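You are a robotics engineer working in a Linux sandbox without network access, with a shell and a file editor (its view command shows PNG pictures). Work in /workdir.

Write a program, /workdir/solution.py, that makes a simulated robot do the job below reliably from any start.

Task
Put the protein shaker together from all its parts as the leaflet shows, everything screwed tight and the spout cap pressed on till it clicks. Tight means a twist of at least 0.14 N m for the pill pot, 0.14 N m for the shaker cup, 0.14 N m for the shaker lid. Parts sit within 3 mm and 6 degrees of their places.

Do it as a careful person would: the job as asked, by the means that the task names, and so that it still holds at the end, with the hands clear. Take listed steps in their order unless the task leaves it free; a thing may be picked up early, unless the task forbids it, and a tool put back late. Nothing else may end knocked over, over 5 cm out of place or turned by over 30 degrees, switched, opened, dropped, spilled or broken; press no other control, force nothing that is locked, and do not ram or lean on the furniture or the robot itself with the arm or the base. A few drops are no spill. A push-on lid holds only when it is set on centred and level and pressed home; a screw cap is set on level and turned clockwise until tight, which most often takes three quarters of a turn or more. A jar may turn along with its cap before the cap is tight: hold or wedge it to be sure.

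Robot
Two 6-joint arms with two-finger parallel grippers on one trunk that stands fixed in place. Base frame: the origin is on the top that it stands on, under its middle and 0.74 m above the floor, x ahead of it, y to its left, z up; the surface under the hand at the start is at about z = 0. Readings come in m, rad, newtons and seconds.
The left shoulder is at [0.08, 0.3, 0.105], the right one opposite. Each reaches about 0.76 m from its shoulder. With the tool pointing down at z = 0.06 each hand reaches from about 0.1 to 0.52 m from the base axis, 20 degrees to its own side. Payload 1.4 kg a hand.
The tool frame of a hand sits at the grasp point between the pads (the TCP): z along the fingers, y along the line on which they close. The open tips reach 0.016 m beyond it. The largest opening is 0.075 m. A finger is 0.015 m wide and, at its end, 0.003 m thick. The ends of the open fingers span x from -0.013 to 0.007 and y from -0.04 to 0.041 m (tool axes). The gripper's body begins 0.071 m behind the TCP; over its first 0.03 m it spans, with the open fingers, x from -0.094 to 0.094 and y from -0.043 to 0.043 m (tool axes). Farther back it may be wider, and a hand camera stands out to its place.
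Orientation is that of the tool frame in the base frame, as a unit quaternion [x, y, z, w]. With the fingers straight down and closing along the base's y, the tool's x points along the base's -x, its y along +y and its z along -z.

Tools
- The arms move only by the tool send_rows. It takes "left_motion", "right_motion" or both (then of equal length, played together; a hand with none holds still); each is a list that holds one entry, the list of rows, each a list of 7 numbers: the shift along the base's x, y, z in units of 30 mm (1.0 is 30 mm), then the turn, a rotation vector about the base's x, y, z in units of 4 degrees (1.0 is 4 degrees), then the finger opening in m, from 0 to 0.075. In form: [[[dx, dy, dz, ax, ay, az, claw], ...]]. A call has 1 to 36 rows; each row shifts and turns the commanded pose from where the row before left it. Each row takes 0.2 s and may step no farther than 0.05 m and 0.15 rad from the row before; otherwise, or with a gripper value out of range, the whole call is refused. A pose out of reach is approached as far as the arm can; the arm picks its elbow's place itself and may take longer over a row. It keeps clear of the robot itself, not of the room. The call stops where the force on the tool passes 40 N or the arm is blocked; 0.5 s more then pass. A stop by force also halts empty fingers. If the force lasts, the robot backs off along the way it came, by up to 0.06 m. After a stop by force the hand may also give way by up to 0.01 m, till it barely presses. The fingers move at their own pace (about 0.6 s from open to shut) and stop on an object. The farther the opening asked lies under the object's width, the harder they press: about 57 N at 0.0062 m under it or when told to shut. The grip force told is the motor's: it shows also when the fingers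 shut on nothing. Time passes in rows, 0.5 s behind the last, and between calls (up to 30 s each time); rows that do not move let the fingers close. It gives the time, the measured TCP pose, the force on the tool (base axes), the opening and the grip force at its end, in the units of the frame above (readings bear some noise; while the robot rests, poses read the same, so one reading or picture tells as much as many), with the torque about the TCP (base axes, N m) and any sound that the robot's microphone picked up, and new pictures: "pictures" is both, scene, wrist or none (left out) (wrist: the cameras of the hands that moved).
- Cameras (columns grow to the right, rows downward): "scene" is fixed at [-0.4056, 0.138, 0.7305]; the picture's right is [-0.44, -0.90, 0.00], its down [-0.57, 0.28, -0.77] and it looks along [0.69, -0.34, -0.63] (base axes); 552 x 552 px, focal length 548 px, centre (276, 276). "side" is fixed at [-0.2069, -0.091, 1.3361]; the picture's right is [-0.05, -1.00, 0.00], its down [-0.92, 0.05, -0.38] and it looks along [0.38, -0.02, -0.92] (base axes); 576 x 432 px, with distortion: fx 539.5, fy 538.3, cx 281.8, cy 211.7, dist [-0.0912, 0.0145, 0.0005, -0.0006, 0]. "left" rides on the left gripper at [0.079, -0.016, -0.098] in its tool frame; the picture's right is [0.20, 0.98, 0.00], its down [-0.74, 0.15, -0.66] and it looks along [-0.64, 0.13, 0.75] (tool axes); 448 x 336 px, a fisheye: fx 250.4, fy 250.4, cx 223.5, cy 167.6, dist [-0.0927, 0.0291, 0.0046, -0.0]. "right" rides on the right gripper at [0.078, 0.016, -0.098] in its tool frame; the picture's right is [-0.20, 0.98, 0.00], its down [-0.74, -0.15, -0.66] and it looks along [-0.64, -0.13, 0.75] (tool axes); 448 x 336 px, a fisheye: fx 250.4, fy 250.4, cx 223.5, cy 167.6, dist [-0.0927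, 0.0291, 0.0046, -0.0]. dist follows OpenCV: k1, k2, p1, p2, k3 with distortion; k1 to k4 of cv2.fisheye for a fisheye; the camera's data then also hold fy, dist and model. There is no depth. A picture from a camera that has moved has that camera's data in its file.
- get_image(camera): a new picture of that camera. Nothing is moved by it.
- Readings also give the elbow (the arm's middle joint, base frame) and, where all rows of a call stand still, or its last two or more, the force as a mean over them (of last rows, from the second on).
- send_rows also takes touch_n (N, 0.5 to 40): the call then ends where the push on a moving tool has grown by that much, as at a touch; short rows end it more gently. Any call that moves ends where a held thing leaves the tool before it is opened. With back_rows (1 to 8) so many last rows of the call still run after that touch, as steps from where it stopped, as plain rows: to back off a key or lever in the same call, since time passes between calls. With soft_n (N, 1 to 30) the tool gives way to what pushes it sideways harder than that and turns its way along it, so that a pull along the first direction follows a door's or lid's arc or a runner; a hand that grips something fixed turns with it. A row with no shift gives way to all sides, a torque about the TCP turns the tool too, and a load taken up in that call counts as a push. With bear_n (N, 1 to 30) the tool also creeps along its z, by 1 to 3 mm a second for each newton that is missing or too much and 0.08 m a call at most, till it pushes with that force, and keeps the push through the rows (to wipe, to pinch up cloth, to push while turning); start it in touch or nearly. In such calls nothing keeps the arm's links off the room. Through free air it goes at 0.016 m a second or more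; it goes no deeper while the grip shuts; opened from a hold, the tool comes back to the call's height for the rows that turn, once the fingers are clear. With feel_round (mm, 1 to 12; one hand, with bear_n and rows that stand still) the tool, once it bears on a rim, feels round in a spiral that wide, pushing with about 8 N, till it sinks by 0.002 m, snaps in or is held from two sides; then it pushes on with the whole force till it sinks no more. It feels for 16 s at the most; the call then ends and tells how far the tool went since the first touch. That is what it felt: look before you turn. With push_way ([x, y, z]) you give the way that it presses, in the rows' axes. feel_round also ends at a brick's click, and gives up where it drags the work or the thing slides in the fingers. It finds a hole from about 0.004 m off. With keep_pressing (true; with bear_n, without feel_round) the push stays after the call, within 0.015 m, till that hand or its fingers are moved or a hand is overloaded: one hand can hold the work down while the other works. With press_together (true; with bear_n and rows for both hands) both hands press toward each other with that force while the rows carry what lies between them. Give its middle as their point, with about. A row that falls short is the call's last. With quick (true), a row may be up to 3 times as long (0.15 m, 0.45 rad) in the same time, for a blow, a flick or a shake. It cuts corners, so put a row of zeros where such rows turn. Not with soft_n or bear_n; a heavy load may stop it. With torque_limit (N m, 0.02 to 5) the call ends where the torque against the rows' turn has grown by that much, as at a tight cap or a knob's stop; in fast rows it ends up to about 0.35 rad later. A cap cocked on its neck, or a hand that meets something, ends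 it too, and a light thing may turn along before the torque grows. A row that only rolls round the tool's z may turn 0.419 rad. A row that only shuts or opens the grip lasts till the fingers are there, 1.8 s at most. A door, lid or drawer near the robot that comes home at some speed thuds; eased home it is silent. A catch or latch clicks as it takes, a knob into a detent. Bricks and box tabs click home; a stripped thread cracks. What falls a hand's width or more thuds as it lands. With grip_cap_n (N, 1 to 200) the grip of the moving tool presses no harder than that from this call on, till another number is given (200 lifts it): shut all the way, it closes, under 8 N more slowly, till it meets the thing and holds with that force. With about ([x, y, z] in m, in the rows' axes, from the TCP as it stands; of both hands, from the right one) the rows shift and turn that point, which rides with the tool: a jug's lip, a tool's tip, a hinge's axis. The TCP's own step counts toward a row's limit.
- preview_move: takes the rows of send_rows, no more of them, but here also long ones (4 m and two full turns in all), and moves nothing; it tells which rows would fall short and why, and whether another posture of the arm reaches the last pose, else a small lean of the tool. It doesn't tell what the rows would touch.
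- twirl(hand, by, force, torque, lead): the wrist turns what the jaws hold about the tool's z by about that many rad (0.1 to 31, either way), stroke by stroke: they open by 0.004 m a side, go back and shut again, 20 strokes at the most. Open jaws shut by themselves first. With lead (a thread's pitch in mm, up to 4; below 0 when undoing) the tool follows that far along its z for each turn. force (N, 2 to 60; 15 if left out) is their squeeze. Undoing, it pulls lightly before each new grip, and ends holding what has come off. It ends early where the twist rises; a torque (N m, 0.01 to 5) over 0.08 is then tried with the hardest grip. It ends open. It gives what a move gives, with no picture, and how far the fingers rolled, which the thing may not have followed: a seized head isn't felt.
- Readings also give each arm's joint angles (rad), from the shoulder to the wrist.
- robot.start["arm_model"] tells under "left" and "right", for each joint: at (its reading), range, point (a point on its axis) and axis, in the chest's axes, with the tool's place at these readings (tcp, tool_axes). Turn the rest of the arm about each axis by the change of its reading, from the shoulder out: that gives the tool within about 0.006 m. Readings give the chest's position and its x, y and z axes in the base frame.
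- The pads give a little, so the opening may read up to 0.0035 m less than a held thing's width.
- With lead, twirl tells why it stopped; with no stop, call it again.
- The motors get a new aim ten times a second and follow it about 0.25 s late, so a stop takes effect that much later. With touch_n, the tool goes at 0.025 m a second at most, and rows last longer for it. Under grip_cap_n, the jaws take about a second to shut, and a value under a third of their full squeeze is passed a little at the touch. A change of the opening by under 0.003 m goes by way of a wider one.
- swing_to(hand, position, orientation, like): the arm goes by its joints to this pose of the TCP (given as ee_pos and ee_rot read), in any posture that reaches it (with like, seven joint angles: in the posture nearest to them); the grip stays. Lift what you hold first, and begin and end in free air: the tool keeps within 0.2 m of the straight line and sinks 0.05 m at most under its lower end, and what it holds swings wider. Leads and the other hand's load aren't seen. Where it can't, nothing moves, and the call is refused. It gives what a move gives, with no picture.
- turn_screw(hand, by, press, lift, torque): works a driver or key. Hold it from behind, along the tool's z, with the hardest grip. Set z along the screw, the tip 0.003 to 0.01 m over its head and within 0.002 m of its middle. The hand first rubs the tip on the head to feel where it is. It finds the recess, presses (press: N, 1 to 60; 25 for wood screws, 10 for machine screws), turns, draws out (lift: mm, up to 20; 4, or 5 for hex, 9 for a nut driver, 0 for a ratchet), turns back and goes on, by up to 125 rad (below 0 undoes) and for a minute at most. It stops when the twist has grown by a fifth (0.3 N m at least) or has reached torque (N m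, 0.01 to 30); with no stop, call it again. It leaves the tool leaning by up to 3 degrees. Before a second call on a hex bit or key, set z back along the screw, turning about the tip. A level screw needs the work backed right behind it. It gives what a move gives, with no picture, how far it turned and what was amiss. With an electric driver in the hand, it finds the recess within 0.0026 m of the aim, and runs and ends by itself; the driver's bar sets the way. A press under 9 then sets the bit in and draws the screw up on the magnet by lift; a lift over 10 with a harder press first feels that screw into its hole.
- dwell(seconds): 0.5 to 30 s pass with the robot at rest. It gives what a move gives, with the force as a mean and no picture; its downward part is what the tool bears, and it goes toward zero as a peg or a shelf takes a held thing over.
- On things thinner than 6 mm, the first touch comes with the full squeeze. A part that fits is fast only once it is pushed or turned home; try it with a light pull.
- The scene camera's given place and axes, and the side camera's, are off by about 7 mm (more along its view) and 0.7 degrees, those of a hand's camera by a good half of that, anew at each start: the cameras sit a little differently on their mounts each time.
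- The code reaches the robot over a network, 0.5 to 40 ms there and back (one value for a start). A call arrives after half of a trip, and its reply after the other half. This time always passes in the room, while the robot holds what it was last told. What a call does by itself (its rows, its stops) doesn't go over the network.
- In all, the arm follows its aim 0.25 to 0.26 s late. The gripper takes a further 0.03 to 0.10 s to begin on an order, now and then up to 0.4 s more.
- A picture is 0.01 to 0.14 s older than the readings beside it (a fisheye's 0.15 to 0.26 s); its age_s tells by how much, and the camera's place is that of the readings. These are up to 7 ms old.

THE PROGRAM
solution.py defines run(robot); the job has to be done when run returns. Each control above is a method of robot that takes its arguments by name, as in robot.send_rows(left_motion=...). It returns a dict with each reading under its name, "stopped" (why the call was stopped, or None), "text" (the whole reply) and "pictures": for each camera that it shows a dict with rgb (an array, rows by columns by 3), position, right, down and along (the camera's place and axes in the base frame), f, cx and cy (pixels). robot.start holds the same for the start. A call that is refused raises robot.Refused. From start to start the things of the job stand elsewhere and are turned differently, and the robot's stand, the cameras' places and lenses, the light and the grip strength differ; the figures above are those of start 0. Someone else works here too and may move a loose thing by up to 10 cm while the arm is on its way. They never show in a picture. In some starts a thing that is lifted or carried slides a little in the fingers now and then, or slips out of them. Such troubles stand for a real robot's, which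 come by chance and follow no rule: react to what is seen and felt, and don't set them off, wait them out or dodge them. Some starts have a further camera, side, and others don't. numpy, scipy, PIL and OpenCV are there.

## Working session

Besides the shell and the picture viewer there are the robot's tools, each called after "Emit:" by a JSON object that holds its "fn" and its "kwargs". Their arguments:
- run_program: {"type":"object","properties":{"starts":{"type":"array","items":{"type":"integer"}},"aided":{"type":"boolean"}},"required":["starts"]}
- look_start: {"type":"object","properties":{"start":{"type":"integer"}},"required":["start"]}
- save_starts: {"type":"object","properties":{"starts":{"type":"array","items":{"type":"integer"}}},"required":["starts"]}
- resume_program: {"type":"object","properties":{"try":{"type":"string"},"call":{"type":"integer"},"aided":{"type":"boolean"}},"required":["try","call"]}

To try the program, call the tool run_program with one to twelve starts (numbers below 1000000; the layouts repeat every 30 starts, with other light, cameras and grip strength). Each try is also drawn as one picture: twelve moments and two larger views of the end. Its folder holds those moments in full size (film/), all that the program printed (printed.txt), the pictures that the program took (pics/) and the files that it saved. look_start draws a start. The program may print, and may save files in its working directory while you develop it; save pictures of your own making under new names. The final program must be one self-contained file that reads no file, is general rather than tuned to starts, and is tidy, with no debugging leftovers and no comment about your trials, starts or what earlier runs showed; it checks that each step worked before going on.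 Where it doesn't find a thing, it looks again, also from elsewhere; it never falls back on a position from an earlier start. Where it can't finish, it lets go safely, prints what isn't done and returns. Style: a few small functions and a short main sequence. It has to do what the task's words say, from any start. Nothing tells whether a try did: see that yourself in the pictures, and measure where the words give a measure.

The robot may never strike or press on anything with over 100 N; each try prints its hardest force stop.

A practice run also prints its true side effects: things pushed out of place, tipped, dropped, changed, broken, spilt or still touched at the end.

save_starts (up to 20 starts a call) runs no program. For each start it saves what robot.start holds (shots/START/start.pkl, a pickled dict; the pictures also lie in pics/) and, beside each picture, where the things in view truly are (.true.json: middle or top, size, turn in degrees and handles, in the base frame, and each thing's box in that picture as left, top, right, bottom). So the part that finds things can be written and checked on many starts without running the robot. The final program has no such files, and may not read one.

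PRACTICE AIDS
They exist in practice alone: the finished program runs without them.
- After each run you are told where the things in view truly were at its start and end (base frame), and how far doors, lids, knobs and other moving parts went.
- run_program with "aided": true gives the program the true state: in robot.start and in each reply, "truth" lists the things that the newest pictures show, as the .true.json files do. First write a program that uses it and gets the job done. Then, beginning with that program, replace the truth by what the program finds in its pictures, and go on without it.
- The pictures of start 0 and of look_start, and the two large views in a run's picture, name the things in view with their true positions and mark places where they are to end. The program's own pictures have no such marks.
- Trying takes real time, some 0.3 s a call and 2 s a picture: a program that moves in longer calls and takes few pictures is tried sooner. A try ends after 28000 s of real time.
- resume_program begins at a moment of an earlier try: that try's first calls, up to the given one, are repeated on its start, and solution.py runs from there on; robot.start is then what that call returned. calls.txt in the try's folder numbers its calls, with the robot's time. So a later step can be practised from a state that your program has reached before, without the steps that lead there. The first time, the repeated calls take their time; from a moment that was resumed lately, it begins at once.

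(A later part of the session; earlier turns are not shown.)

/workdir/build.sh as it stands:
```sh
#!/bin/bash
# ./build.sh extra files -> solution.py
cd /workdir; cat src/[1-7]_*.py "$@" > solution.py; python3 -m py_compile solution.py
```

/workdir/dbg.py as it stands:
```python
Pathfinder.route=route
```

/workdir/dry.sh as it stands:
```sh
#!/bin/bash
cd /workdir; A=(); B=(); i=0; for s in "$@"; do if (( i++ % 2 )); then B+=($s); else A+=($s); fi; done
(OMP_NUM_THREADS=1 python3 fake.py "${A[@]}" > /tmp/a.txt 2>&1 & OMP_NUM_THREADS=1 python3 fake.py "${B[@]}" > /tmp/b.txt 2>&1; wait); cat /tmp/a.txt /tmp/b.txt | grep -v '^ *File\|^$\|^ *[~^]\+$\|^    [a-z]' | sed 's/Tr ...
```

```bash
cd /workdir && cat src/5_arm.py src/6_bench.py
```

```text
# ---------------------------------------------------------------- the arms

STIFFNESS = np.array([400, 480, 320, 13, 13, 13])

# An arm's errors, as expected and their spread: six joints, the sag of the wrist, the base's place and its lean.
ERRORS = np.r_[np.array([0, 0.5, 0.3, 0, 0, 0, 0.8]) * DEG, 0, 0, 0, 0, -0.9 * DEG]
ERROR_SPREAD = np.r_[np.array([0.5, 0.7, 0.7, 2, 2, 4, 0.3]) * DEG, 0.009, 0.006, 0.003, 0.4 * DEG, 0.4 * DEG]


class Arm:
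    """One arm. Its poses are true ones: the errors of its joints' readings, as far as known, are allowed for."""

    def __init__(self, robot, name, errors):
        self.robot, self.name, self.errors, self.side = robot, name, errors, 1 if name == 'left' else -1
        self.plinth, self.reply, self.opening = shift(0.06, 0.3 * self.side, 0.1053), robot.start, OPEN
        self.aim, self.target, self.rest, self.load, self.held = self.reading, self.pose, self.q, None, None
        self.mount, _ = find_mount(robot.start['pictures'][name], self.reading, self.read('width'))

    def read(self, what):
        return np.array(self.reply[f'{self.name}_{what}'])

    @property
    def reading(self):
        return frame(self.read('ee_pos'), Rotation.from_quat(self.read('ee_rot')).as_matrix())

    @property
    def base(self):
        return self.plinth @ nudge(np.r_[self.errors[7:], 0], np.zeros(3))

    @property
    def q(self):
        q = angles(self.reading, self.plinth)
        return q + self.error(q)

    @property
    def pose(self):
        return chain(self.q, self.base)[-1]

    def error(self, q):
        """True less read angles."""
        return self.errors[:6] + self.errors[6] * sag(q)

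    def solve(self, poses):
        """The true angles for poses of the tool; NaN where they are out of reach."""
        q = angles(poses, self.base)
        read = q - self.error(q)
        return np.where(np.all((read > LOWEST + 0.04) & (read < HIGHEST - 0.04), -1, keepdims=True), q, np.nan)

    def jacobian(self, q, point):
        """How a point that rides with the tool shifts, and how it turns, with each joint."""
        joints = [(T[:3, axis], T[:3, 3]) for T, axis in zip(chain(q, self.base), AXES)]
        return np.array([np.r_[np.cross(axis, point - origin), axis] for axis, origin in joints]).T

    def balls(self, q, opening, skip=()):
        """Centres and radii of balls that cover the arm and what it carries."""
        fingers = [(FINGER_BALLS + [0, opening / 2, 0, 0]) * [1, side, 1, 1] for side in (-1, 1)]
        hand = [HAND_BALLS * [1, -self.side, 1, 1]] + fingers
        if self.load and self.load not in skip:
            cover = cover_of(self.load)
            hand.append(np.c_[apply(self.held, cover[:, :3]), cover[:, 3]])
        frames, links = chain(q, self.base), {**LINK_BALLS, 6: np.vstack(hand)}
        return (np.concatenate([apply(frames[k], b[:, :3]) for k, b in links.items()], -2),
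                np.concatenate([b[:, 3] for b in links.values()]))

    def send(self, aims, rest=1, **options):
        """Plays read poses as rows, and then rests. Raises Trouble if the arm is stopped or falls short."""
        steps = [difference(A, B) / ([0.03] * 3 + [4 * DEG] * 3) for A, B in zip([self.aim, *aims], aims)]
        rows = [[*map(float, step), float(self.opening)] for step in steps + [np.zeros(6)] * rest]
        self.aim = aims[-1] if len(aims) else self.aim
        for first in range(0, len(rows), 36):
            self.reply = self.robot.send_rows(**{f'{self.name}_motion': [rows[first:first + 36]]}, **options)
            if self.reply['stopped'] or 'out of reach' in self.reply['text']:
                self.aim, self.target = self.reading, self.pose
                raise Trouble(f"the {self.name} arm stopped: {self.reply['stopped'] or 'out of reach'}")

    def follow(self, path, pace=1.0, push=0.0, **options):
        """Goes through closely spaced true angles. With push, the tool bears down with that many newtons."""
        if np.isnan(path).any():
            raise Trouble(f'the {self.name} arm cannot reach')
        poses = chain(path, self.base)[-1]
        self.target = poses[-1]
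        bearing = np.array([-push * self.jacobian(q, T[:3, 3])[Z] / STIFFNESS for q, T in zip(path, poses)])
        path = np.vstack([angles(self.aim, self.plinth), (path - self.error(path) + bearing)[1:]])
        poses = chain(path, self.plinth)[-1]
        steps = np.array([difference(A, B) for A, B in zip(poses, poses[1:])])
        effort = np.maximum(norm(steps[:, :3], axis=1) / 0.035, norm(steps[:, 3:], axis=1) / 0.125) / pace
        done = np.r_[0, np.cumsum(effort + 1e-9)]
        marks = np.linspace(0, done[-1], int(done[-1]) + 2)[1:]
        path = np.stack([np.interp(marks, done, joint) for joint in path.T], 1)
        self.send(chain(path, self.plinth)[-1], **options)

    def glide(self, pose, **options):
        """Goes to a pose on a straight line."""
        start = self.target
        twist = difference(start, pose)
        poses = np.array([nudge(s * twist, start[:3, 3]) @ start for s in np.linspace(0, 1, 12)])
        self.follow(angles(poses, self.base), **options)

    def grip(self, opening, force=200, **options):
        self.opening = min(opening, OPEN)
        self.send([], grip_cap_n=force, **options)

    def view(self, fresh=True):
        """A picture from the hand's camera, with the hand itself masked out."""
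        if fresh:
            self.send([], pictures='wrist')
        view = View(self.reply['pictures'][self.name], self.mount)
        finger = np.vstack([FINGER, [(0.008, 0.022, -0.07), (-0.045, 0, -0.07)]]) + [0, self.read('width') / 2, 0]
        for body in (finger, finger * [1, -1, 1], grid([-0.09, 0.008], np.linspace(-0.06, 0.06, 5), [-0.068, -0.1])):
            cv2.fillConvexPoly(view.free, cv2.convexHull(np.round(view.project(body)).astype(np.int32)), 0)
        view.free = cv2.erode(view.free, np.ones((3, 3)))
        view.arm, view.read = self, angles(self.reading, self.plinth)
        self.place(view)
        return view

    def place(self, view):
        """Sets the camera's pose of one of this arm's pictures by what is known now, and gives its true angles."""
        q = view.read + self.error(view.read)
        view.pose = chain(q, self.base)[-1] @ self.mount
        return q


def sag(q):
    """How the joints of the wrist give way to the weight of the hand."""
    pitch, swing, shares = q[..., 1:4].sum(-1), q[..., 4], np.zeros_like(q)
    shares[..., 3], shares[..., 4] = np.sin(pitch) * np.cos(swing), 0.55 * np.cos(pitch) * np.sin(swing)
    return shares


def cover_of(part):
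    """Balls (x, y, z, radius) that cover a part."""
    heights = np.linspace(0.01, max(part.height - 0.015, 0.01), int(part.height / 0.025) + 1)
    return np.array([(0, 0, z, part.radius) for z in heights]
                    + [(x, 0, z1 / 2, r1) for _, r1, _, z1, x in part.shape.tubes if x])


# ---------------------------------------------------------------- what is known of the bench

class Bench:
    """The arms and all that stands round them.

    A Kalman filter keeps the errors of the arms' joints and the places of the parts, from what the hands see."""

    def __init__(self, robot):
        self.robot, self.state = robot, np.r_[ERRORS, ERRORS, np.zeros(2 * len(PARTS))]
        self.doubt = np.diag(np.r_[ERROR_SPREAD, ERROR_SPREAD, np.ones(2 * len(PARTS))]**2)
        self.arms = [Arm(robot, 'left', self.state[:12]), Arm(robot, 'right', self.state[12:24])]
        self.shaker, self.standing, self.done = stack(PARTS[:1]), {}, 1
        self.fixed = [name for name in ('scene', 'side') if name in robot.start['pictures']]
        self.views = [View(robot.start['pictures'][name]) for name in self.fixed]
        self.views += [arm.view(fresh=False) for arm in self.arms]
        self.surroundings = Surroundings(self.views)

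    def other(self, arm):
        return self.arms[arm is self.arms[0]]

    @property
    def floor(self):
        """The height that the arms keep above: that of the cup as long as it is not known where it stands."""
        known = CUP in [*self.standing, *PARTS[:self.done], *(arm.load for arm in self.arms)]
        return 0.02 if known else 0.17

    def slot(self, part):
        return 24 + 2 * (PARTS.index(part) if part in PARTS else 0) + np.arange(2)

    def pose(self, part):
        return shift(*self.state[self.slot(part)]) @ turn(Z, self.standing[part])

    def note(self, part, pose, doubt):
        """Takes a part to stand at a pose, and forgets where it stood."""
        k = self.slot(part)
        self.doubt[k], self.doubt[:, k] = 0, 0
        self.state[k], self.doubt[k, k], self.standing[part] = pose[:2, 3], doubt**2, heading(pose)

    def sensitivity(self, view, part, point):
        """How the place and the lean that a hand's camera sees of a part depend on the state."""
        arm, q = view.arm, view.arm.place(view)
        H, J, base = np.zeros((5, len(self.state))), arm.jacobian(q, point)[:5], np.eye(5)
        base[:3, 3:] = np.cross(np.eye(3)[:2], point - arm.base[:3, 3]).T
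        H[:, 12 * self.arms.index(arm) + np.arange(12)] = -np.c_[J, J @ sag(q), base]
        H[[X, Y], self.slot(part)] = 1
        return H

    def learn(self, view, part, seen):
        """Takes in a sighting of a part that stands on the table, unless it cannot be one."""
        point = apply(seen.pose, np.array([0, 0, seen.height]))
        H, ray = self.sensitivity(view, part, point), np.r_[point - view.eye, 0, 0]
        miss = np.r_[point - self.pose(part)[:3, 3] - [0, 0, seen.height], -seen.pose[Y, Z], seen.pose[X, Z]]
        noise = seen.doubt + np.outer(ray, ray) * 0.012**2 + np.diag([(0.0045 * norm(ray))**2] * 3 + [0.015**2] * 2)
        weights = inv(H @ self.doubt @ H.T + noise)
        if miss @ weights @ miss > 25:
            return False
        gain = self.doubt @ H.T @ weights
        self.state += gain @ miss
        self.doubt -= gain @ H @ self.doubt
        self.standing[part] = self.standing[part] if part.round else heading(seen.pose)
        return True

    def hiding(self, but):
        """The shapes that may hide things in a picture."""
        return [(Surroundings.BOARD, self.surroundings.leaflet)] + [
            (part.shape, self.pose(part)) for part in self.standing if part not in but]

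    def measure(self, view, near=0.42):
        """Measures the parts that a hand's picture shows where they are thought to be, and names them."""
        seen = set()
        self.doubt[range(24), range(24)] += (0.01 * np.tile(ERROR_SPREAD, 2))**2
        for part in sorted(self.standing, key=lambda p: norm(self.pose(p)[:3, 3] - view.eye)):
            pose = self.pose(part)
            H = self.sensitivity(view, part, pose[:3, 3])[:3]
            if norm(pose[:3, 3] + [0, 0, part.height] - view.eye) < near:
                spread = 0.004 + 2 * np.sqrt(np.trace(H @ self.doubt @ H.T))
                pose = turned_to_fit(view, part, pose, self.hiding([part])) if part.shape.boxes else pose
                sighting = fit(view, part.shape, pose, min(spread, 0.03), self.hiding([part]))
                if sighting.score > 0.33 and self.learn(view, part, sighting):
                    seen.add(part)
        view.arm.place(view)
        return seen

    def map_table(self, view):
        """Marks the table as bare where a hand's picture shows it so, and round the parts."""
        bare = (seen_from_above(view, 'green', 0) > 0.5) & (norm(MAP - view.eye, axis=-1) < 0.6)
        for part in self.standing:
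            bare |= norm(MAP - self.pose(part)[:3, 3], axis=-1) < part.reach + 0.03
        self.surroundings.mark_bare(bare)

    def room(self, *args, **options):
        return self.gaps(*args, **options).min(-1)

    def gaps(self, arm, q, opening=OPEN, skip=(), floor=-0.03, other=None):
        """How far each ball of the arm keeps from everything at the angles q; -1 where they are NaN."""
        valid = ~np.isnan(q).any(-1)
        centres, radii = arm.balls(q[valid], opening, skip)
        posts = np.array([(0.06, 0.3 * arm.side, 0.062, 0.15), (0.06, -0.3 * arm.side, 0.062, 0.15), (-0.01, 0, 0.05, 0.7)]
                         + [(x, y, r, part.height) for part in self.standing if part not in skip
                            for x, y, _, r in self.footprint(part)])
        aside = np.hypot(centres[..., X, None] - posts[:, X], centres[..., Y, None] - posts[:, Y]) - posts[:, 2]
        above = centres[..., Z, None] - posts[:, 3]
        gaps = np.where(np.minimum(aside, above) > 0, np.hypot(aside, above), np.maximum(aside, above))
        gaps[:, 4:, 0] = np.minimum(gaps[:, 4:, 0], norm(centres[:, 4:, None] - centres[:, None, :2], axis=-1).min(-1) - 0.04)
        gaps[:, :7, 0] = 1
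        gaps = np.minimum.reduce([gaps.min(-1), centres[..., Z] - floor, self.surroundings.distance(centres)])
        partner = self.other(arm)
        places, sizes = partner.balls(partner.q if other is None else other, partner.opening, skip)
        apart = (cdist(centres.reshape(-1, 3), places) - sizes - shyness(sizes)).min(1).reshape(gaps.shape)
        gaps = np.minimum(gaps, apart - shyness(radii))
        every = np.full(valid.shape + radii.shape, -1.0)
        every[valid] = gaps - radii
        return every

    def footprint(self, part):
        cover = cover_of(part)
        cover = cover[np.unique(cover[:, X], return_index=True)[1]]
        return np.c_[apply(self.pose(part), cover[:, :3]), cover[:, 3]]


def shyness(radii):
    """How much further the robot wants balls of its two arms apart; the fingers may come close."""
    return 0.009 * ramp(radii, 0.013, 0.02)


# ---------------------------------------------------------------- getting about

def carry(arm, foot, side):
    """The pose of the tool, with a given heading, that has the load upright with its foot at a point."""
    return shift(*np.transpose(foot)) @ turn(Z, side - heading(inv(arm.held))) @ inv(arm.held)


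def stations(arm):
    """Angles of the arm with the hand well above the table."""
    bearing, reach, z, tilt, swing = grid(np.arange(-100, 101, 20) * DEG, [0.16, 0.24, 0.32, 0.4], [0.15, 0.24, 0.33],
                                          np.array([0, 20, 45]) * DEG, np.array([-60, 0, 60]) * DEG).T
    q = arm.solve(shift(*arm.base[:2, 3], z) @ turn(Z, bearing) @ shift(reach) @ turn(Z, swing) @ turn(Y, np.pi - tilt))
    return q[~np.isnan(q).any(1)]


class Pathfinder:
    """Finds ways for an arm that keep clear of everything. The shaker, with loose things in it, stays upright."""

    MARGIN = 0.012

    def __init__(self, bench, arm):
        self.bench, self.arm = bench, arm

    def gaps(self, q):
        arm = self.arm
        return self.bench.gaps(arm, q, arm.load.width if arm.load else arm.opening, floor=self.bench.floor)

    def steadied(self, q):
        if self.arm.load is not self.bench.shaker:
            return q
        tool = chain(q, self.arm.base)[-1]
        return self.arm.solve(carry(self.arm, (tool @ self.arm.held)[:, :3, 3], heading(tool)))

    def walk(self, a, b):
        return self.steadied(np.linspace(a, b, int(np.abs(a - b).max() / 0.06) + 2))

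    def survey(self, a, b):
        """The angles along a leg, the gaps there, and the least gaps allowed so soon after its start."""
        q = self.walk(a, b)
        gaps, gone = self.gaps(q), np.linspace(0, norm((a - b) * LEVERS), len(q))[:, None]
        return q, gaps, np.minimum(self.MARGIN, gaps[0] + 0.02 * gone), np.minimum(self.MARGIN, gaps[-1] + 0.02 * gone[::-1])

    def toll(self, a, b):
        _, gaps, leaving, arriving = self.survey(a, b)
        blocked = gaps.min() < -0.5 or (gaps < np.minimum(leaving, arriving) - 0.003).any()
        return np.inf if blocked else 1 + 4 * np.exp(-gaps.min(1) / 0.02).mean()

    def cheapest(self, nodes):
        """The best way from the first node to the second. Tolls are worked out only for legs that seem to pay."""
        cost, known = cdist(nodes * LEVERS, nodes * LEVERS) + 0.1, set()
        while True:
            total, before = dijkstra(cost, indices=1, return_predecessors=True)
            if np.isinf(total[0]):
                return None
            way = [0]
            while way[-1] != 1:
                way.append(before[way[-1]])
            legs = list(zip(way, way[1:]))
            if known.issuperset(legs):
                return np.vstack([self.walk(nodes[a], nodes[b]) for a, b in legs])
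            for a, b in set(legs) - known:
                cost[a, b] = cost[b, a] = cost[a, b] * self.toll(nodes[a], nodes[b])
                known |= {(a, b), (b, a)}

    def explore(self, ends):
        """Grows a tree of ways from each end at random till they meet, and gives the nodes that join them."""
        chance, trees = np.random.default_rng(0), [[[end]] for end in ends]
        for k in range(2500):
            aim = ends[k % 2] + chance.normal(size=6) * chance.uniform(0.1, 1.2)
            aim, met = self.steadied(np.clip(aim, LOWEST + 0.12, HIGHEST - 0.12)[None])[0], []
            for tree in (trees[k % 2], trees[1 - k % 2]) if not np.isnan(aim).any() else ():
                way = tree[np.argmin(norm((np.array([way[-1] for way in tree]) - aim) * LEVERS, axis=1))]
                q, gaps, leaving, _ = self.survey(way[-1], aim)
                free = np.cumprod((gaps >= leaving).all(1)).sum()
                if free < 2:
                    break
                aim = q[free - 1]
                tree.append(way + [aim])
                met += tree[-1][1:]
                if free == len(q) and tree is not trees[k % 2]:
                    return np.array(met)
        raise Trouble(f'no free way for the {self.arm.name} arm')

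    def route(self, goal):
        """Closely spaced angles from where the arm is to the goal."""
        arm = self.arm
        ends = np.array([arm.q, goal])
        raised = arm.solve(shift(z=np.array([0.04, 0.08, 0.12]))[:, None] @ chain(ends, arm.base)[-1]).reshape(-1, 6)
        free = self.steadied(stations(arm))
        free = free[np.argsort(cdist(free, ends).sum(1))]
        free = free[self.gaps(free).min(1) > 0.025]
        nodes = np.vstack([ends, raised[self.gaps(raised).min(1) > 0], free[:20], free[20::12]])
        way = self.cheapest(nodes)
        way = self.cheapest(np.vstack([nodes, self.explore(ends)])) if way is None else way
        if way is None:
            raise Trouble(f'no free way for the {arm.name} arm')
        return way


def travel(bench, arm, pose):
    goal = arm.solve(pose)
    if np.isnan(goal).any():
        raise Trouble(f'the {arm.name} arm cannot reach')
    if np.abs(goal - arm.q).max() > 0.02:
        arm.follow(Pathfinder(bench, arm).route(goal), pace=0.35 if arm.load is bench.shaker else 0.8, rest=2)
        arm.aim = arm.reading


def resting_place(bench, arm):
    """Angles at which the arm is folded up, clear of things and out of the other's way."""
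    bearing, reach, z, tilt = grid(np.arange(-90, 91, 10) * DEG, [0.15, 0.19], [0.24, 0.3, 0.36], [35 * DEG, 50 * DEG]).T
    poses = shift(*arm.base[:2, 3], z) @ turn(Z, bearing) @ shift(reach) @ turn(Y, np.pi - tilt)
    q, away = arm.solve(poses), np.minimum(arm.side * poses[:, Y, 3], 0.35)
    return q[np.argmax(np.minimum(bench.room(arm, q), 0.04) + 0.15 * away - 0.01 * np.abs(bearing) - 0.02 * z)]


def park(bench, arm):
    arm.rest = resting_place(bench, arm)
    travel(bench, arm, chain(arm.rest, arm.base)[-1])


# ---------------------------------------------------------------- looking for the parts

def identify(bench, parts, views):
    """Notes each part where most of the pictures show it; of two parts that claim one place, the likelier."""
    claims, others = [], bench.hiding(parts)
    taken = [bench.pose(part)[:3, 3] for part in bench.standing if part not in parts]
    for part in parts:
        found = [(k, *candidate) for k, view in enumerate(views)
                 for candidate in candidates(view, part, others, bench.surroundings.in_front) if candidate[0] > 0.08]
        for _, own, pose in found:
            votes = {k: like for k, like, T in sorted(found, key=lambda f: f[1]) if norm((T - pose)[:3, 3]) < 0.04}
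            claims.append((sum(like**2 for like in votes.values()) + own**2, part, pose))
    missing = set(parts)
    for weight, part, pose in sorted(claims, key=lambda claim: -claim[0]):
        if part in missing and weight > 0.04 and all(norm(pose[:3, 3] - place) > 0.045 for place in taken):
            bench.note(part, pose, 0.02)
            missing.remove(part)
            taken.append(pose[:3, 3])


def look_round(bench, arm, points, count, been):
    """Takes pictures of points on the table from several sides, the least seen first."""
    views, weights = [], np.ones(len(points))
    for _ in range(count):
        q = stations(arm)
        q = q[bench.room(arm, q, floor=bench.floor) > 0.03]
        x, y, z = np.moveaxis(apply(inv(chain(q, arm.base)[-1] @ arm.mount), points), -1, 0)
        shown = (np.abs(x) < z) & (-0.65 * z < y) & (y < np.where(np.abs(x) < 0.15 * z, 0.4, -0.1) * z)
        worth = shown * ramp(np.sqrt(x**2 + y**2 + z**2), 0.6, 0.25)
        k = np.argmax(np.sqrt(worth @ weights + 0.01) * np.minimum(cdist(q, been + [arm.q]).min(1), 1.5))
        been.append(q[k])
        weights *= 1 - 0.6 * worth[k]
        arm.follow(Pathfinder(bench, arm).route(q[k]), rest=2)
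        views.append(arm.view())
    park(bench, arm)
    return views


def search(bench, parts, count):
    """Finds parts and measures their places, looking from further places while one is missing."""
    middle = grid(np.arange(0.15, 0.5, 0.15), [-0.15, 0.15], [0.0])
    anywhere = np.array([p for p in MAP[::20, ::20].reshape(-1, 3) if bench.surroundings.in_front(p)])
    been, views = {arm: [] for arm in bench.arms}, []
    for attempt in range(3):
        for arm in bench.arms:
            park(bench, arm)
        views += [View(bench.robot.get_image(camera=name)['pictures'][name]) for name in bench.fixed]
        identify(bench, parts, views)
        points = [bench.pose(part)[:3, 3] for part in parts if part in bench.standing]
        points = np.vstack(points + [anywhere if attempt or not points else middle[:len(points) - 1]])
        close = [view for arm in bench.arms for view in look_round(bench, arm, points, count + attempt, been[arm])]
        views += close
        identify(bench, parts, views)
        seen = set().union(*(bench.measure(view) for view in close))
        for view in close:
            view.arm.place(view)
            bench.map_table(view)
        parts = [part for part in parts if part not in seen]
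        if not parts:
            return views
    if not set(parts) <= set(bench.standing):
        raise Trouble('cannot find the ' + ' or the '.join(part.name for part in parts))
    return views


def survey(bench):
    """Finds everything, and with that the errors of the arms."""
    parts = [bench.shaker] + PARTS[1:]
    identify(bench, parts, bench.views)
    for arm in bench.arms:
        bench.map_table(*look_round(bench, arm, grid([0.05, 0.15], arm.side * np.array([0.48, 0.56]), [0.0]), 1, []))
    bench.surroundings.review(search(bench, parts, 6))
```

```bash
cd /workdir && cat src/7_task.py src/dev.py; cat tools.py ed.py replay.py
```

```text
# ---------------------------------------------------------------- choosing how to do a step

Plan = namedtuple('Plan', 'room arm tilt side')
Hold = namedtuple('Hold', 'room pose')
ENOUGH, AMPLE, HOVER = 0.004, 0.02, 0.025

# Where the other hand holds the shaker while a part is screwed on: heights on it in mm, each with the hand's lean.
HOLDS = {CUP: [(54, 65)], LID: [(82, 65), (100, 75)]}
HOLDS_ALOFT = [(15, 80), (15, 90)]


def rise(part):
    """How far above its grip the open hand is clear of a part."""
    return max(part.height - part.grip_z + 0.035, 0.045)


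def gape(part):
    return min(part.width + 0.018, OPEN)


def bearing_of(arm, pose):
    return np.arctan2(*(pose - arm.base)[[Y, X], 3])


def roomiest(arm, poses, rooms):
    """Which of some poses of the hand has room and points the most nearly away from the shoulder."""
    swing = np.abs(np.angle(np.exp(1j * (heading(poses) - bearing_of(arm, poses[0])))))
    return np.argmax(np.minimum(rooms, AMPLE) - 0.003 * swing)


def room_from_above(bench, arm, poses, part, skip, height=0.0):
    """The room that the hand has at poses of a grip on a part, and on its way down to them."""
    q = arm.solve(np.stack([poses, shift(z=max(rise(part), height) + 0.005) @ poses]))
    return bench.room(arm, q, gape(part), skip, other=bench.other(arm).rest).min(0)


def best_pick(bench, arm, part, tilt):
    poses = bench.pose(part) @ grasps(part.grip_x, part.grip_z, part.sides, tilt)
    rooms = room_from_above(bench, arm, poses, part, [part])
    k = roomiest(arm, poses, rooms)
    return Plan(rooms[k], arm, tilt, part.sides[k])


def seat_of(bench, part):
    return bench.pose(bench.shaker)[:3, 3] + [0, 0, part.seat]


def clearance(bench, part):
    """How far over its seat a part is carried."""
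    return bench.shaker.height + HOVER - part.seat


def seat_rooms(bench, arm, part, tilt):
    """Poses of the hand as it holds a part on the shaker, and the room at each; to screw it, over a short stroke."""
    poses = shift(*seat_of(bench, part)) @ grasps(0, part.grip_z, ROUND * DEG, tilt)
    rooms = room_from_above(bench, arm, poses, part, [part, bench.shaker], clearance(bench, part))
    return poses, np.min([np.roll(rooms, k) for k in range(-2, 3)], 0) if part in SCREWED else rooms


def drawn_back(pose):
    return shift(-0.06 * np.cos(heading(pose)), -0.06 * np.sin(heading(pose)), 0.015) @ pose


def best_hold(bench, arm, foot, ways, skip):
    """How a hand had best hold the shaker from the side, with the shaker's foot at a point."""
    sides = bearing_of(arm, shift(*foot)) + np.arange(-50, 51, 10) * DEG
    poses = np.concatenate([shift(*foot) @ grasps(0, z * MM, sides, tilt * DEG) for z, tilt in ways])
    q = arm.solve(np.stack([poses, drawn_back(poses)]))
    rooms = bench.room(arm, q, skip=skip, floor=-0.01, other=bench.other(arm).rest).min(0)
    k = roomiest(arm, poses, rooms)
    return Hold(rooms[k], poses[k])


def plan(bench, part):
    """The arm and the grip that leave the most room for bringing a part to the shaker, and the room without fetching."""
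    plans, at_shaker, foot = [Plan(-1, None, 0, 0)], -1, bench.pose(bench.shaker)[:3, 3]
    for arm in bench.arms:
        holding = best_hold(bench, bench.other(arm), foot, HOLDS[part], [part, bench.shaker]).room if part in HOLDS else 1
        for tilt in part.tilts if holding > 0 else ():
            seating = min(seat_rooms(bench, arm, part, tilt)[1].max(), holding)
            if seating > 0:
                pick = best_pick(bench, arm, part, tilt)
                plans.append(pick._replace(room=min(seating, pick.room, AMPLE) - 0.008 * (tilt - part.tilts[0])))
                at_shaker = max(at_shaker, seating)
    return max(plans, key=lambda p: p.room), at_shaker


@contextmanager
def supposing(bench):
    """Whatever is noted in this block is forgotten at its end."""
    kept = bench.shaker, dict(bench.standing), bench.state.copy(), bench.doubt.copy()
    try:
        yield
    finally:
        bench.shaker, bench.standing, bench.state[:], bench.doubt = kept


def site_worth(bench):
    """How well the steps that are left could be done with the shaker where it is; below 0 if one could not."""
    worth = 0.2
    for k in range(bench.done, len(PARTS)):
        best, at_shaker = plan(bench, PARTS[k])
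        if at_shaker < ENOUGH:
            return -1
        worth += max(best.room, -0.02)
        del bench.standing[PARTS[k]], bench.standing[bench.shaker]
        bench.shaker = stack(PARTS[:k + 1])
        bench.standing[bench.shaker] = 0.0
    return worth


def free_spots(bench, part):
    """Places on the bare table with room for a part and the fingers round it."""
    spots = grid(np.arange(0.12, 0.5, 0.03), np.arange(-0.36, 0.37, 0.03), [0.0])
    clear = bench.surroundings.distance(spots + [0, 0, 0.02])
    for other in set(bench.standing) - {part}:
        posts = bench.footprint(other)
        clear = np.minimum(clear, (cdist(spots[:, :2], posts[:, :2]) - posts[:, 3]).min(1))
    return spots[clear > part.reach + 0.025]


def best_spot(bench, arm, part, grip, worth):
    """The worth of the best place for a part that an arm holds with a grip, and the part's pose there."""
    places = shift(*free_spots(bench, part).T)[:, None] @ turn(Z, ROUND * DEG)
    options = [(-1, None)]
    for poses, rooms in zip(places, room_from_above(bench, arm, places @ grip, part, [part])):
        k = roomiest(arm, poses @ grip, rooms)
        if rooms[k] > ENOUGH:
            with supposing(bench):
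                bench.note(part, poses[k], 0.01)
                options.append((worth(bench) + 0.1 * min(rooms[k] - AMPLE, 0), poses[k]))
    return max(options, key=lambda option: option[0])


def best_stroke(bench, arm, foot, lift, hold=None):
    """The worth of the best stroke in which a hand can turn its load about a point, and its first and last heading.

    Midway in the stroke, the hand has to have room to lift the load."""
    helper = bench.other(arm)
    sides = bearing_of(arm, shift(*foot)) + np.arange(120, -121, -5) * DEG
    q = arm.solve(shift(z=np.array([0, THREAD, lift]))[:, None] @ carry(arm, foot, sides))
    rooms = bench.room(arm, q, gape(arm.load), [bench.shaker, arm.load], other=helper.solve(hold.pose) if hold else None)
    low, high = rooms[:2].min(0), np.minimum(rooms[2], 0.015)
    return max((0.002 * n + 2 * min(low[k - n:k + n + 1].min(), high[k]) - 2e-5 * abs(k - 24), sides[k - n], sides[k + n])
               for k in range(2, 47) for n in range(2, min(k, 48 - k, 15) + 1))


# ---------------------------------------------------------------- handling

def sight(bench, view, part, pose, spread, others=()):
    seen = fit(view, part.shape, pose, spread, bench.hiding([part]) + list(others), lean=0.03)
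    if seen.score < 0.2:
        raise Trouble(f'the {part.name} is not seen where it should be')
    return seen


def displaced(view, seen, pose):
    """How far a thing is seen off a pose: across the line of sight, which is sure, and along it, which is less so."""
    point = np.array([0, 0, seen.height])
    moved, ray = apply(seen.pose, point) - apply(pose, point), apply(seen.pose, point) - view.eye
    along = ray * (moved @ ray) / (ray @ ray)
    return moved - along, along


def sight_load(bench, arm, trust=0.0):
    """Measures how the load sits in the hand, and gives the picture. Its distance counts in full only if it has slid."""
    view = arm.view()
    pose = arm.pose @ arm.held
    seen = sight(bench, view, arm.load, pose, 0.006)
    (across, along), change = displaced(view, seen, pose), inv(pose) @ seen.pose
    slid = norm(across) > 0.0025 or change[Z, Z] < np.cos(4 * DEG)
    pose = seen.pose if slid else shift(*(across + trust * along)) @ pose @ turn(Z, heading(change))
    note_load(arm, seen, across, along, change, slid)
    arm.held = inv(arm.pose) @ pose
    return view


def seat_seen(bench, view, part, pose):
    """Where a picture shows the seat of a part that is at about a pose, and the shaker's pose."""
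    shaker = sight(bench, view, bench.shaker, bench.pose(bench.shaker), 0.008, [(part.shape, pose)]).pose
    return apply(shaker, np.array([0, 0, part.seat])), shaker


def off_seat(bench, arm, eye):
    """How far an arm's load is from its seat, as the camera of this or the other hand sees both."""
    view = sight_load(bench, arm)
    view, pose = view if eye is arm else eye.view(), arm.pose @ arm.held
    seat, _ = seat_seen(bench, view, arm.load, pose)
    return (pose if eye is arm else sight(bench, view, arm.load, pose, 0.008).pose)[:3, 3] - seat


def reach_for(bench, part, choice):
    """Brings the open hand over a part and looks. Tells whether the part is as it was thought to be."""
    arm, before = choice.arm, bench.pose(part)
    park(bench, bench.other(arm))
    arm.opening = gape(part)
    travel(bench, arm, shift(z=rise(part)) @ before @ grasps(part.grip_x, part.grip_z, choice.side, choice.tilt))
    if part not in bench.measure(arm.view(), near=0.25):
        search(bench, [part], 2)
        return False
    change = difference(before, bench.pose(part))
    return norm(change[:3]) < 0.012 and (abs(change[5]) < 10 * DEG or part is DIVIDER)


def close_on(arm, part, force=200):
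    arm.grip(0, force)
    if not -0.005 < arm.read('width') - part.width < 0.0025:
        raise Trouble(f'the fingers missed the {part.name}')


def pick(bench, part, choice):
    """Grips the part that the hand is over, and lifts it."""
    arm, pose = choice.arm, bench.pose(part)
    side = heading(arm.pose) - heading(pose) if len(part.sides) == len(ROUND) else choice.side
    grip = pose @ grasps(part.grip_x, part.grip_z, side, choice.tilt)
    arm.glide(shift(z=rise(part) - 0.012) @ grip, rest=0)
    arm.glide(grip, pace=0.4)
    close_on(arm, part)
    arm.load, arm.held = part, inv(arm.pose) @ pose
    del bench.standing[part]
    arm.glide(shift(z=rise(part)) @ grip, pace=0.4)
    sight_load(bench, arm, trust=0.3)


def let_go(arm, gap=0.014):
    part, arm.load = arm.load, None
    arm.grip(part.width + gap)
    arm.glide(shift(z=rise(part)) @ arm.target, pace=0.4)


def set_down(bench, arm, place):
    part, foot, side = arm.load, place[:3, 3], heading(place @ inv(arm.held))
    travel(bench, arm, carry(arm, foot + [0, 0, rise(part)], side))
    sight_load(bench, arm)
    arm.glide(carry(arm, foot + [0, 0, 0.007], side), pace=0.4, rest=0)
    arm.glide(carry(arm, foot - [0, 0, 0.001], side), pace=0.1)
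    bench.note(part, arm.pose @ arm.held, 0.003)
    let_go(arm)
    bench.measure(arm.view(), near=0.25)


def relocate(bench, part, worth):
    """Moves a part, with whichever arm can, to the spot that is worth the most. Tells whether there is one."""
    choices = [best_pick(bench, arm, part, tilt * DEG) for arm in bench.arms for tilt in (0, 15, 30, 45)]
    for choice in sorted(choices, key=lambda c: 0.01 * c.tilt - min(c.room, AMPLE)):
        if choice.room > 0:
            value, place = best_spot(bench, choice.arm, part, grasps(part.grip_x, part.grip_z, choice.side, choice.tilt), worth)
            if value > ENOUGH:
                if reach_for(bench, part, choice):
                    pick(bench, part, choice)
                    set_down(bench, choice.arm, place)
                return True
    return False


def fetch(bench, part):
    """Picks a part up with an arm that can bring it to the shaker, after moving things if there is none."""
    for _ in range(8):
        choice, at_shaker = plan(bench, part)
        if choice.room > ENOUGH / 2:
            if reach_for(bench, part, choice):
                pick(bench, part, choice)
                return choice
        elif at_shaker > ENOUGH or not relocate(bench, bench.shaker, site_worth):
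            near = sorted(bench.standing, key=lambda other: norm((bench.pose(other) - bench.pose(part))[:3, 3]) - other.height)
            if not any(relocate(bench, other, lambda b: plan(b, part)[0].room) for other in [part] + near[:3]):
                break
    raise Trouble(f'no way to bring the {part.name} to the shaker')


def take_hold(bench, arm, pose, where, others):
    """Grips the shaker from the side, going by a close look at it."""
    arm.opening = OPEN
    travel(bench, arm, drawn_back(pose))
    seen, point = sight(bench, arm.view(), bench.shaker, where, 0.012, others).pose, np.array([0, 0, (pose - where)[Z, 3]])
    pose = shift(*(apply(seen, point) - apply(where, point))) @ pose
    arm.glide(drawn_back(pose), rest=0)
    arm.glide(pose, pace=0.3)
    close_on(arm, bench.shaker, HOLDING)


def give_up_hold(arm):
    arm.grip(OPEN)
    arm.glide(drawn_back(arm.target), pace=0.4)


# ---------------------------------------------------------------- the steps

PITCH, THREAD = 0.003, 0.0045
HOLDING, TIGHT = 20, 0.3


def line_up(bench, arm, eye, side):
    """Brings the load just over the shaker's rim and in line with it. Gives the seat as this arm has to aim at it."""
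    part = arm.load
    seat, rim = seat_of(bench, part), bench.shaker.height - part.seat
    for height in (0.02, 0.008, 0.004, 0.004, 0.004):
        arm.glide(carry(arm, seat + [0, 0, rim + height], side), pace=0.3)
        off = off_seat(bench, arm, eye)
        seat = (arm.target @ arm.held)[:3, 3] - off
        trace('line', arm, part, off - [0, 0, rim + height])
        if height < 0.005 and norm(off[:2]) < 0.0008:
            break
    return seat


def lower(bench, arm, eye, side, height):
    """Lines the load up and lowers it to a height over its seat; again if it is seen to stay on the rim."""
    for _ in range(3):
        seat = line_up(bench, arm, eye, side)
        arm.glide(carry(arm, seat + [0, 0, height - 0.001], side), pace=0.1)
        off = off_seat(bench, arm, eye)
        trace('lowered', arm, arm.load, off - [0, 0, height])
        if off[Z] < height + 0.002:
            return seat
    raise Trouble(f'the {arm.load.name} does not go on')


def built(bench):
    """Counts the next part as one with the shaker."""
    before, bench.done = bench.shaker, bench.done + 1
    bench.shaker = stack(PARTS[:bench.done])
    bench.standing[bench.shaker] = bench.standing.pop(before)


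def hover(bench, arm, side):
    travel(bench, arm, carry(arm, seat_of(bench, arm.load) + [0, 0, clearance(bench, arm.load)], side))


def bring(bench, part):
    """Fetches a part and holds it over the shaker. Gives the arm and its hand's heading."""
    choice = fetch(bench, part)
    poses, rooms = seat_rooms(bench, choice.arm, part, choice.tilt)
    side = heading(poses[roomiest(choice.arm, poses, rooms)])
    hover(bench, choice.arm, side)
    return choice.arm, side


def check_seated(bench, arm, part, pose):
    view = arm.view()
    seat, shaker = seat_seen(bench, view, part, pose)
    pose = frame(seat, pose[:3, :3])
    seen = fit(view, part.shape, pose, 0.005, [(bench.shaker.shape, shaker)])
    across, along = displaced(view, seen, pose)
    trace(f'seated {seen.score:.2f} along {along * 1e3}', arm, part, across)


def insert(bench, part):
    """Lays a loose part in or on the shaker. The scoop is let go where the fingers would meet the rim."""
    arm, side = bring(bench, part)
    lower(bench, arm, arm, side, 0.0155 if part is SCOOP else 0.0005)
    pose = shift(*seat_of(bench, part)) @ turn(Z, heading(arm.pose @ arm.held))
    let_go(arm, 0.008)
    check_seated(bench, arm, part, pose)
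    built(bench)


def press_on(bench, part):
    arm, side = bring(bench, part)
    seat = lower(bench, arm, arm, side, 0.004)
    for push in (8, 16, 24, 32):
        arm.glide(carry(arm, seat, side), pace=0.1, push=push)
        trace('pushed', arm, part, off_seat(bench, arm, arm))
        if 'click' in arm.reply['text']:
            break
    arm.glide(arm.target)
    let_go(arm)
    check_seated(bench, arm, part, shift(*seat_of(bench, part)))
    built(bench)


def swivel(arm, foot, start, end, sink=0.0, **options):
    """Turns the load about the upright through its foot, and sinks meanwhile."""
    share = np.linspace(0, 1, 30)
    poses = carry(arm, foot - np.outer(share, [0, 0, sink]), start + share * (end - start))
    arm.follow(angles(poses, arm.base), **options)


def wind(arm, ratchet, foot, stroke, most, depth, push):
    """Turns the load clockwise in strokes, down its thread, till it is tight or has gone round by most.

    The hand named as ratchet lets go on the way back. Tells whether the twist rose."""
    start, force = np.mean(stroke), 200 if ratchet is arm else HOLDING
    while True:
        end = max(stroke[1], start - most)
        sink = min(PITCH * (start - end) / (2 * np.pi), depth)
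        try:
            swivel(arm, foot, start, end, sink, push=push, pace=0.5, torque_limit=TIGHT)
        except Trouble as e:
            print('STOP', e, 'left', np.degrees(most), np.degrees(start - heading(arm.pose)))
            trace('stop', arm, arm.load, np.zeros(3))
            return True
        trace('stroke', arm, arm.load, np.zeros(3))
        most, depth, foot = most - (start - end), depth - sink, foot - [0, 0, sink]
        arm.glide(arm.target, rest=0)
        if most < 0.05:
            return False
        ratchet.grip(gape(arm.load))
        start = stroke[0]
        swivel(arm, foot, end, start)
        close_on(ratchet, arm.load, force)


def screw_on(bench, part):
    """Screws a part on while the other hand holds the shaker."""
    arm = fetch(bench, part).arm
    helper, where = bench.other(arm), bench.pose(bench.shaker)
    hold = best_hold(bench, helper, where[:3, 3], HOLDS[part], [part, bench.shaker])
    _, *stroke = best_stroke(bench, arm, seat_of(bench, part), clearance(bench, part), hold)
    print('stroke', _, np.degrees(stroke), 'hold', hold.room, np.degrees(heading(hold.pose)))
    hover(bench, arm, np.mean(stroke))
    take_hold(bench, helper, hold.pose, where, [(part.shape, arm.pose @ arm.held)])
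    seat = lower(bench, arm, helper if part is CUP else arm, np.mean(stroke), THREAD)
    if not wind(arm, arm, seat + [0, 0, THREAD], stroke, 800 * DEG, THREAD, 5):
        raise Trouble(f'the {part.name} does not get tight')
    let_go(arm)
    check_seated(bench, helper if part is CUP else arm, part, shift(*seat_of(bench, part)))
    give_up_hold(helper)
    built(bench)


def screw_on_aloft(bench, part):
    """Runs a part down on the shaker where it stands, and tightens it aloft, where there is room for both hands."""
    arm = fetch(bench, part).arm
    helper = bench.other(arm)
    _, *stroke = best_stroke(bench, arm, seat_of(bench, part), clearance(bench, part))
    hover(bench, arm, np.mean(stroke))
    seat = lower(bench, arm, arm, np.mean(stroke), THREAD)
    wind(arm, arm, seat + [0, 0, THREAD], stroke, 480 * DEG, THREAD, 12)
    built(bench)
    del bench.standing[bench.shaker]
    arm.load, arm.held = bench.shaker, arm.held @ shift(z=-part.seat)
    arm.glide(shift(z=0.05) @ arm.target, pace=0.3)
    sight_load(bench, arm)
    feet = grid(np.arange(0.18, 0.45, 0.03), np.arange(-0.15, 0.16, 0.03), [0.08, 0.095, 0.11])
    holds = [(foot, best_hold(bench, helper, foot, HOLDS_ALOFT, [bench.shaker])) for foot in feet]
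    ways = [(best_stroke(bench, arm, foot, 0.01, hold), foot, hold) for foot, hold in holds if hold.room > ENOUGH]
    (_, *stroke), foot, hold = max(ways, key=lambda way: way[0][0] + min(way[2].room, AMPLE))
    print('aloft', _, np.degrees(stroke), foot * 1e3, 'hold', hold.room, np.degrees(heading(hold.pose)), hold.pose[2, 2])
    travel(bench, arm, carry(arm, foot, np.mean(stroke)))
    take_hold(bench, helper, hold.pose, shift(*foot), [])
    if not wind(arm, helper, foot, stroke, 540 * DEG, 0, 0):
        raise Trouble(f'the {part.name} does not get tight')
    give_up_hold(helper)
    park(bench, helper)
    value, place = best_spot(bench, arm, bench.shaker, inv(arm.held), site_worth)
    print('site', value, place[:2, 3] * 1e3)
    set_down(bench, arm, place)


STEPS = [(insert, SCOOP), (screw_on_aloft, PILL_POT), (insert, DIVIDER), (screw_on, CUP), (insert, LOOP), (insert, GRID),
         (screw_on, LID), (press_on, CAP)]


def run(robot):
    bench = Bench(robot)
    survey(bench)
    for step, part in STEPS:
        print('==', part.name)
        step(bench, part)
    for arm in bench.arms:
        park(bench, arm)

# ================================================================ practice only
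import pickle, time as _time, traceback
np.set_printoptions(precision=1, suppress=True, linewidth=200)
LOG = []
TN = {'scoop': 'powder scoop', 'divider': 'pill divider', 'cup': 'shaker cup', 'lid': 'shaker lid', 'shaker': 'powder pot'}
TRUTH = {}
class Spy:
    def __init__(s, robot):
        s.robot, s.start, s.Refused = robot, robot.start, robot.Refused
        s.keep('start', {}, robot.start)
    def keep(s, name, kw, r):
        LOG.append((name, kw, r))
        for t in r.get('truth') or []: TRUTH[t['name']] = t
        x = [l for l in r['text'].split('\n') if not l.startswith(('left_', 'right_', 'chest', 'time', 'right joints', 'left joints', 'truth', 'taken'))]
        if any(x) and name != 'start': print(f'   #{len(LOG)-1} TEXT', ' / '.join(x)[:300])
        return r
    def __getattr__(s, name):
        return lambda **kw: s.keep(name, kw, getattr(s.robot, name)(**kw))
def true_pose(part):
    t = TRUTH[TN.get(part.name, part.name)]; yaw = np.radians(t['yaw'] + 90 * (part is DIVIDER))
    return shift(*t['centre'][:2], t['foot_top_z'][0]) @ turn(Z, yaw) @ shift(-{LOOP: 0.013, DIVIDER: 0.005}.get(part, 0))
def tshow(*parts):
    if TRUTH: print('      true', ' | '.join(f"{p.name} {true_pose(p)[:3,3]*1e3} yaw {TRUTH[TN.get(p.name,p.name)]['yaw']} tilt {TRUTH[TN.get(p.name,p.name)]['tilt']}" for p in parts))
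def status(arm, tag=''):
    d = difference(arm.aim, arm.reading)
    print(f'   #{len(LOG)-1} {arm.name[0]} {tag} p', arm.pose[:3, 3] * 1e3, 'hd %.1f' % np.degrees(heading(arm.pose)), 'e', d[:3] * 1e3, np.degrees(d[3:]), 'F', arm.read('force'), 'T', arm.read('ft_torque').tolist(), 'w', arm.read('width'), arm.read('grasp_force'))
_run = run
def run(robot):
    t = _time.process_time()
    try: _run(Spy(robot))
    except Exception: print(traceback.format_exc()[-900:])
    print('calls', len(LOG), 'cpu %.0f' % (_time.process_time() - t))
    if not globals().get('REPLAY'): pickle.dump(LOG, open('log.pkl', 'wb'))
def trace(tag, arm, part, off):
    r = arm.reply; d = difference(arm.aim, arm.reading); s = ''
    if TRUTH and r.get('truth') and TN.get(part.name, part.name) in [t['name'] for t in r['truth']]:
        part = PILL_POT if part.name == 'shaker' else part
        below = {SCOOP: POWDER_POT, PILL_POT: POWDER_POT, DIVIDER: PILL_POT, CUP: PILL_POT, CAP: LID}.get(part, CUP)
        a, b = (TRUTH[TN.get(p.name, p.name)] for p in (part, below))
        s = f"true {((true_pose(part) - true_pose(below))[:3, 3] - [0, 0, part.seat - below.seat]) * 1e3} tilt {a['tilt']} {b['tilt']} yaw {a['yaw']} {b['yaw']}"
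    print(f'   #{len(LOG)-1} {arm.name[0]} {tag}', off * 1e3, 'lag', d[:3] * 1e3, 'Fz', arm.read('force')[2], 'Tz', arm.read('ft_torque')[2], 'w', arm.read('width'), s)
def note_load(arm, seen, across, along, change, slid):
    if slid: print(f'   #{len(LOG)-1} SLID', across * 1e3, along * 1e3, 'lean %.1f' % np.degrees(np.arccos(min(change[2, 2], 1))), 'score %.2f' % seen.score)
import pickle, json, numpy as np, cv2, glob, os
from PIL import Image
def load(s): return pickle.load(open(f'/workdir/shots/{s}/start.pkl','rb'))
def truth(s):
    T={}
    for f in glob.glob(f'/workdir/shots/{s}/pics/*.true.json'):
        for t in json.load(open(f))['things']: T.setdefault(t['name'],t)
    return T
def sheet(ims,cols,fn,scale=1.0):
    h=max(i.shape[0] for i in ims); w=max(i.shape[1] for i in ims)
    rows=(len(ims)+cols-1)//cols
    S=np.zeros((rows*h,cols*w,3),np.uint8)
    for k,i in enumerate(ims):
        S[(k//cols)*h:(k//cols)*h+i.shape[0],(k%cols)*w:(k%cols)*w+i.shape[1]]=i
    if scale!=1: S=cv2.resize(S,None,fx=scale,fy=scale,interpolation=cv2.INTER_CUBIC if scale>1 else cv2.INTER_AREA)
    Image.fromarray(S).save(fn)
def log(run): return pickle.load(open(f'/workdir/runs/{run}/log.pkl','rb'))
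def crop(im,c,h,s):
    M=np.array([[s,0,s*(h-c[0])],[0,s,s*(h-c[1])]],float)
    return cv2.warpAffine(im,M,(int(2*h*s),int(2*h*s)),flags=cv2.INTER_CUBIC)
def gam(im,g=0.7): return (255*(im/255.)**g).astype(np.uint8)
def sub(f,a,b,n=1):
    f='/workdir/src/'+f if '/' not in f else f
    s=open(f).read(); assert s.count(a)>=1,(f,a); assert n==0 or s.count(a)==n,(f,a,s.count(a)); open(f,'w').write(s.replace(a,b))
# python3 replay.py RUN [first_call last_call]: re-runs solution.py on the recorded replies, draws the fits
import sys; from tools import *
RUN=sys.argv[1]; REC=log(RUN); LO_,HI_=(int(sys.argv[2]),int(sys.argv[3])) if len(sys.argv)>3 else (0,-1)
class Done(BaseException): pass
class Fake:
    Refused=ValueError
    def __init__(s): s.start=REC[0][2]; s.k=0
    def __getattr__(s,name):
        def f(**kw):
            s.k+=1
            if s.k>=len(REC) or (HI_>0 and s.k>HI_): raise Done
            if REC[s.k][0]!=name or set(kw)!=set(REC[s.k][1]): print('DIVERGED at',s.k,name,set(kw),set(REC[s.k][1])); raise Done
            return REC[s.k][2]
        return f
REPLAY=True
src=sys.argv[4] if len(sys.argv)>4 else 'solution.py'
exec(compile(open(src).read(),src,'exec'))
IMS=[]; _fit=fit; F=Fake()
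def fit(view,shape,pose,spread,others=(),**kw):
    s=_fit(view,shape,pose,spread,others,**kw)
    if LO_<=F.k<=HI_ and s.doubt is not None:
        P0,_=outline(view,shape,pose,others); P,_=outline(view,shape,s.pose,others)
        if len(P):
            uv=view.project(P); c=(uv.min(0)+uv.max(0))/2; h=max(np.ptp(uv,axis=0).max()/2+10,25); z=110/h
            im=gam(crop(np.clip(view.image,0,255).astype(np.uint8),c,h,z)).copy()[:219,:219]
            for u in (uv-c+h)*z: cv2.circle(im,(int(round(u[0])),int(round(u[1]))),1,(255,255,0),-1)
            cv2.putText(im,f'#{F.k} s{s.score:.2f} {(s.pose-pose)[:3,3]*1e3}',(2,14),0,0.38,(255,255,255),1); IMS.append(im)
    return s
try: run(F)
except Done: pass
if IMS: sheet(IMS[:24],6 if len(IMS)>4 else 4,'v/a.png')
```

```bash
cd /workdir && echo "" > dbg.py && ./build.sh src/dev.py && time ./dry.sh 0 4 9 20 | grep -v 'spout cap .* calls' | cut -c1-900; time ./dry.sh 0 4 9 20 | cut -c1-700
```

```text
start 0: scoop l0 2; pill pot r0 20; aloft 0.02 [-28. -88.] [ 300. -150.   95.] hold 0.029 -61.928 -0.174; site 0.262 [210.   0.]; divider r0 20; cup r30 7; stroke 0.041 [128.4  68.4] hold 0.009 -83.443; carry loop r30 19; mixing grid l32 19; lid r40 18; stroke 0.048 [113.4  23.4] hold 0.035 -83.443; spout cap l34 19; calls 175 cpu 11; 
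start 9: scoop l30 4; relocate scoop True; scoop l0 19; pill pot l0 18; aloft 0.014 [ 74.4 -45.6] [270. 120.  95.] hold 0.029 43.435 -0.174; site 0.275 [330. -30.]; divider r0 20; cup l45 22; relocate cup True; cup r40 6; stroke 0.036 [110.  80.] hold 0.009 -70.711; carry loop r30 19; mixing grid r32 19; lid r40 18; stroke 0.038 [95. 55.] hold 0.028 -0.711; spout cap r34 19; calls 208 cpu 13; 
start 4: scoop r15 18; pill pot r0 20; aloft 0.013 [-53.1 -73.1] [ 300. -120.   95.] hold 0.029 -60.255 -0.174; site 0.239 [240.   0.]; divider l0 20; cup r30 7; stroke 0.029 [124. 104.] hold 0.009 -39.045; carry loop r30 19; mixing grid l32 19; lid r40 18; stroke 0.05 [109.   9.] hold 0.025 -79.045; spout cap l34 19; calls 215 cpu 11; 
start 20: scoop r0 20; pill pot r0 20; aloft 0.013 [-53.1 -73.1] [ 300. -120.   95.] hold 0.029 -60.255 -0.174; site 0.202 [180. -30.]; divider l0 20; cup r30 7; stroke 0.042 [121.  61.] hold 0.009 -90.024; carry loop r30 19; mixing grid l32 19; lid r40 13; stroke 0.048 [116.  26.] hold 0.015 -100.024; spout cap r34 19; calls 195 cpu 10; 
real	0m24.642s
user	0m46.083s
sys	0m0.997s

real	0m24.048s
user	0m44.746s
sys	0m0.966s
```

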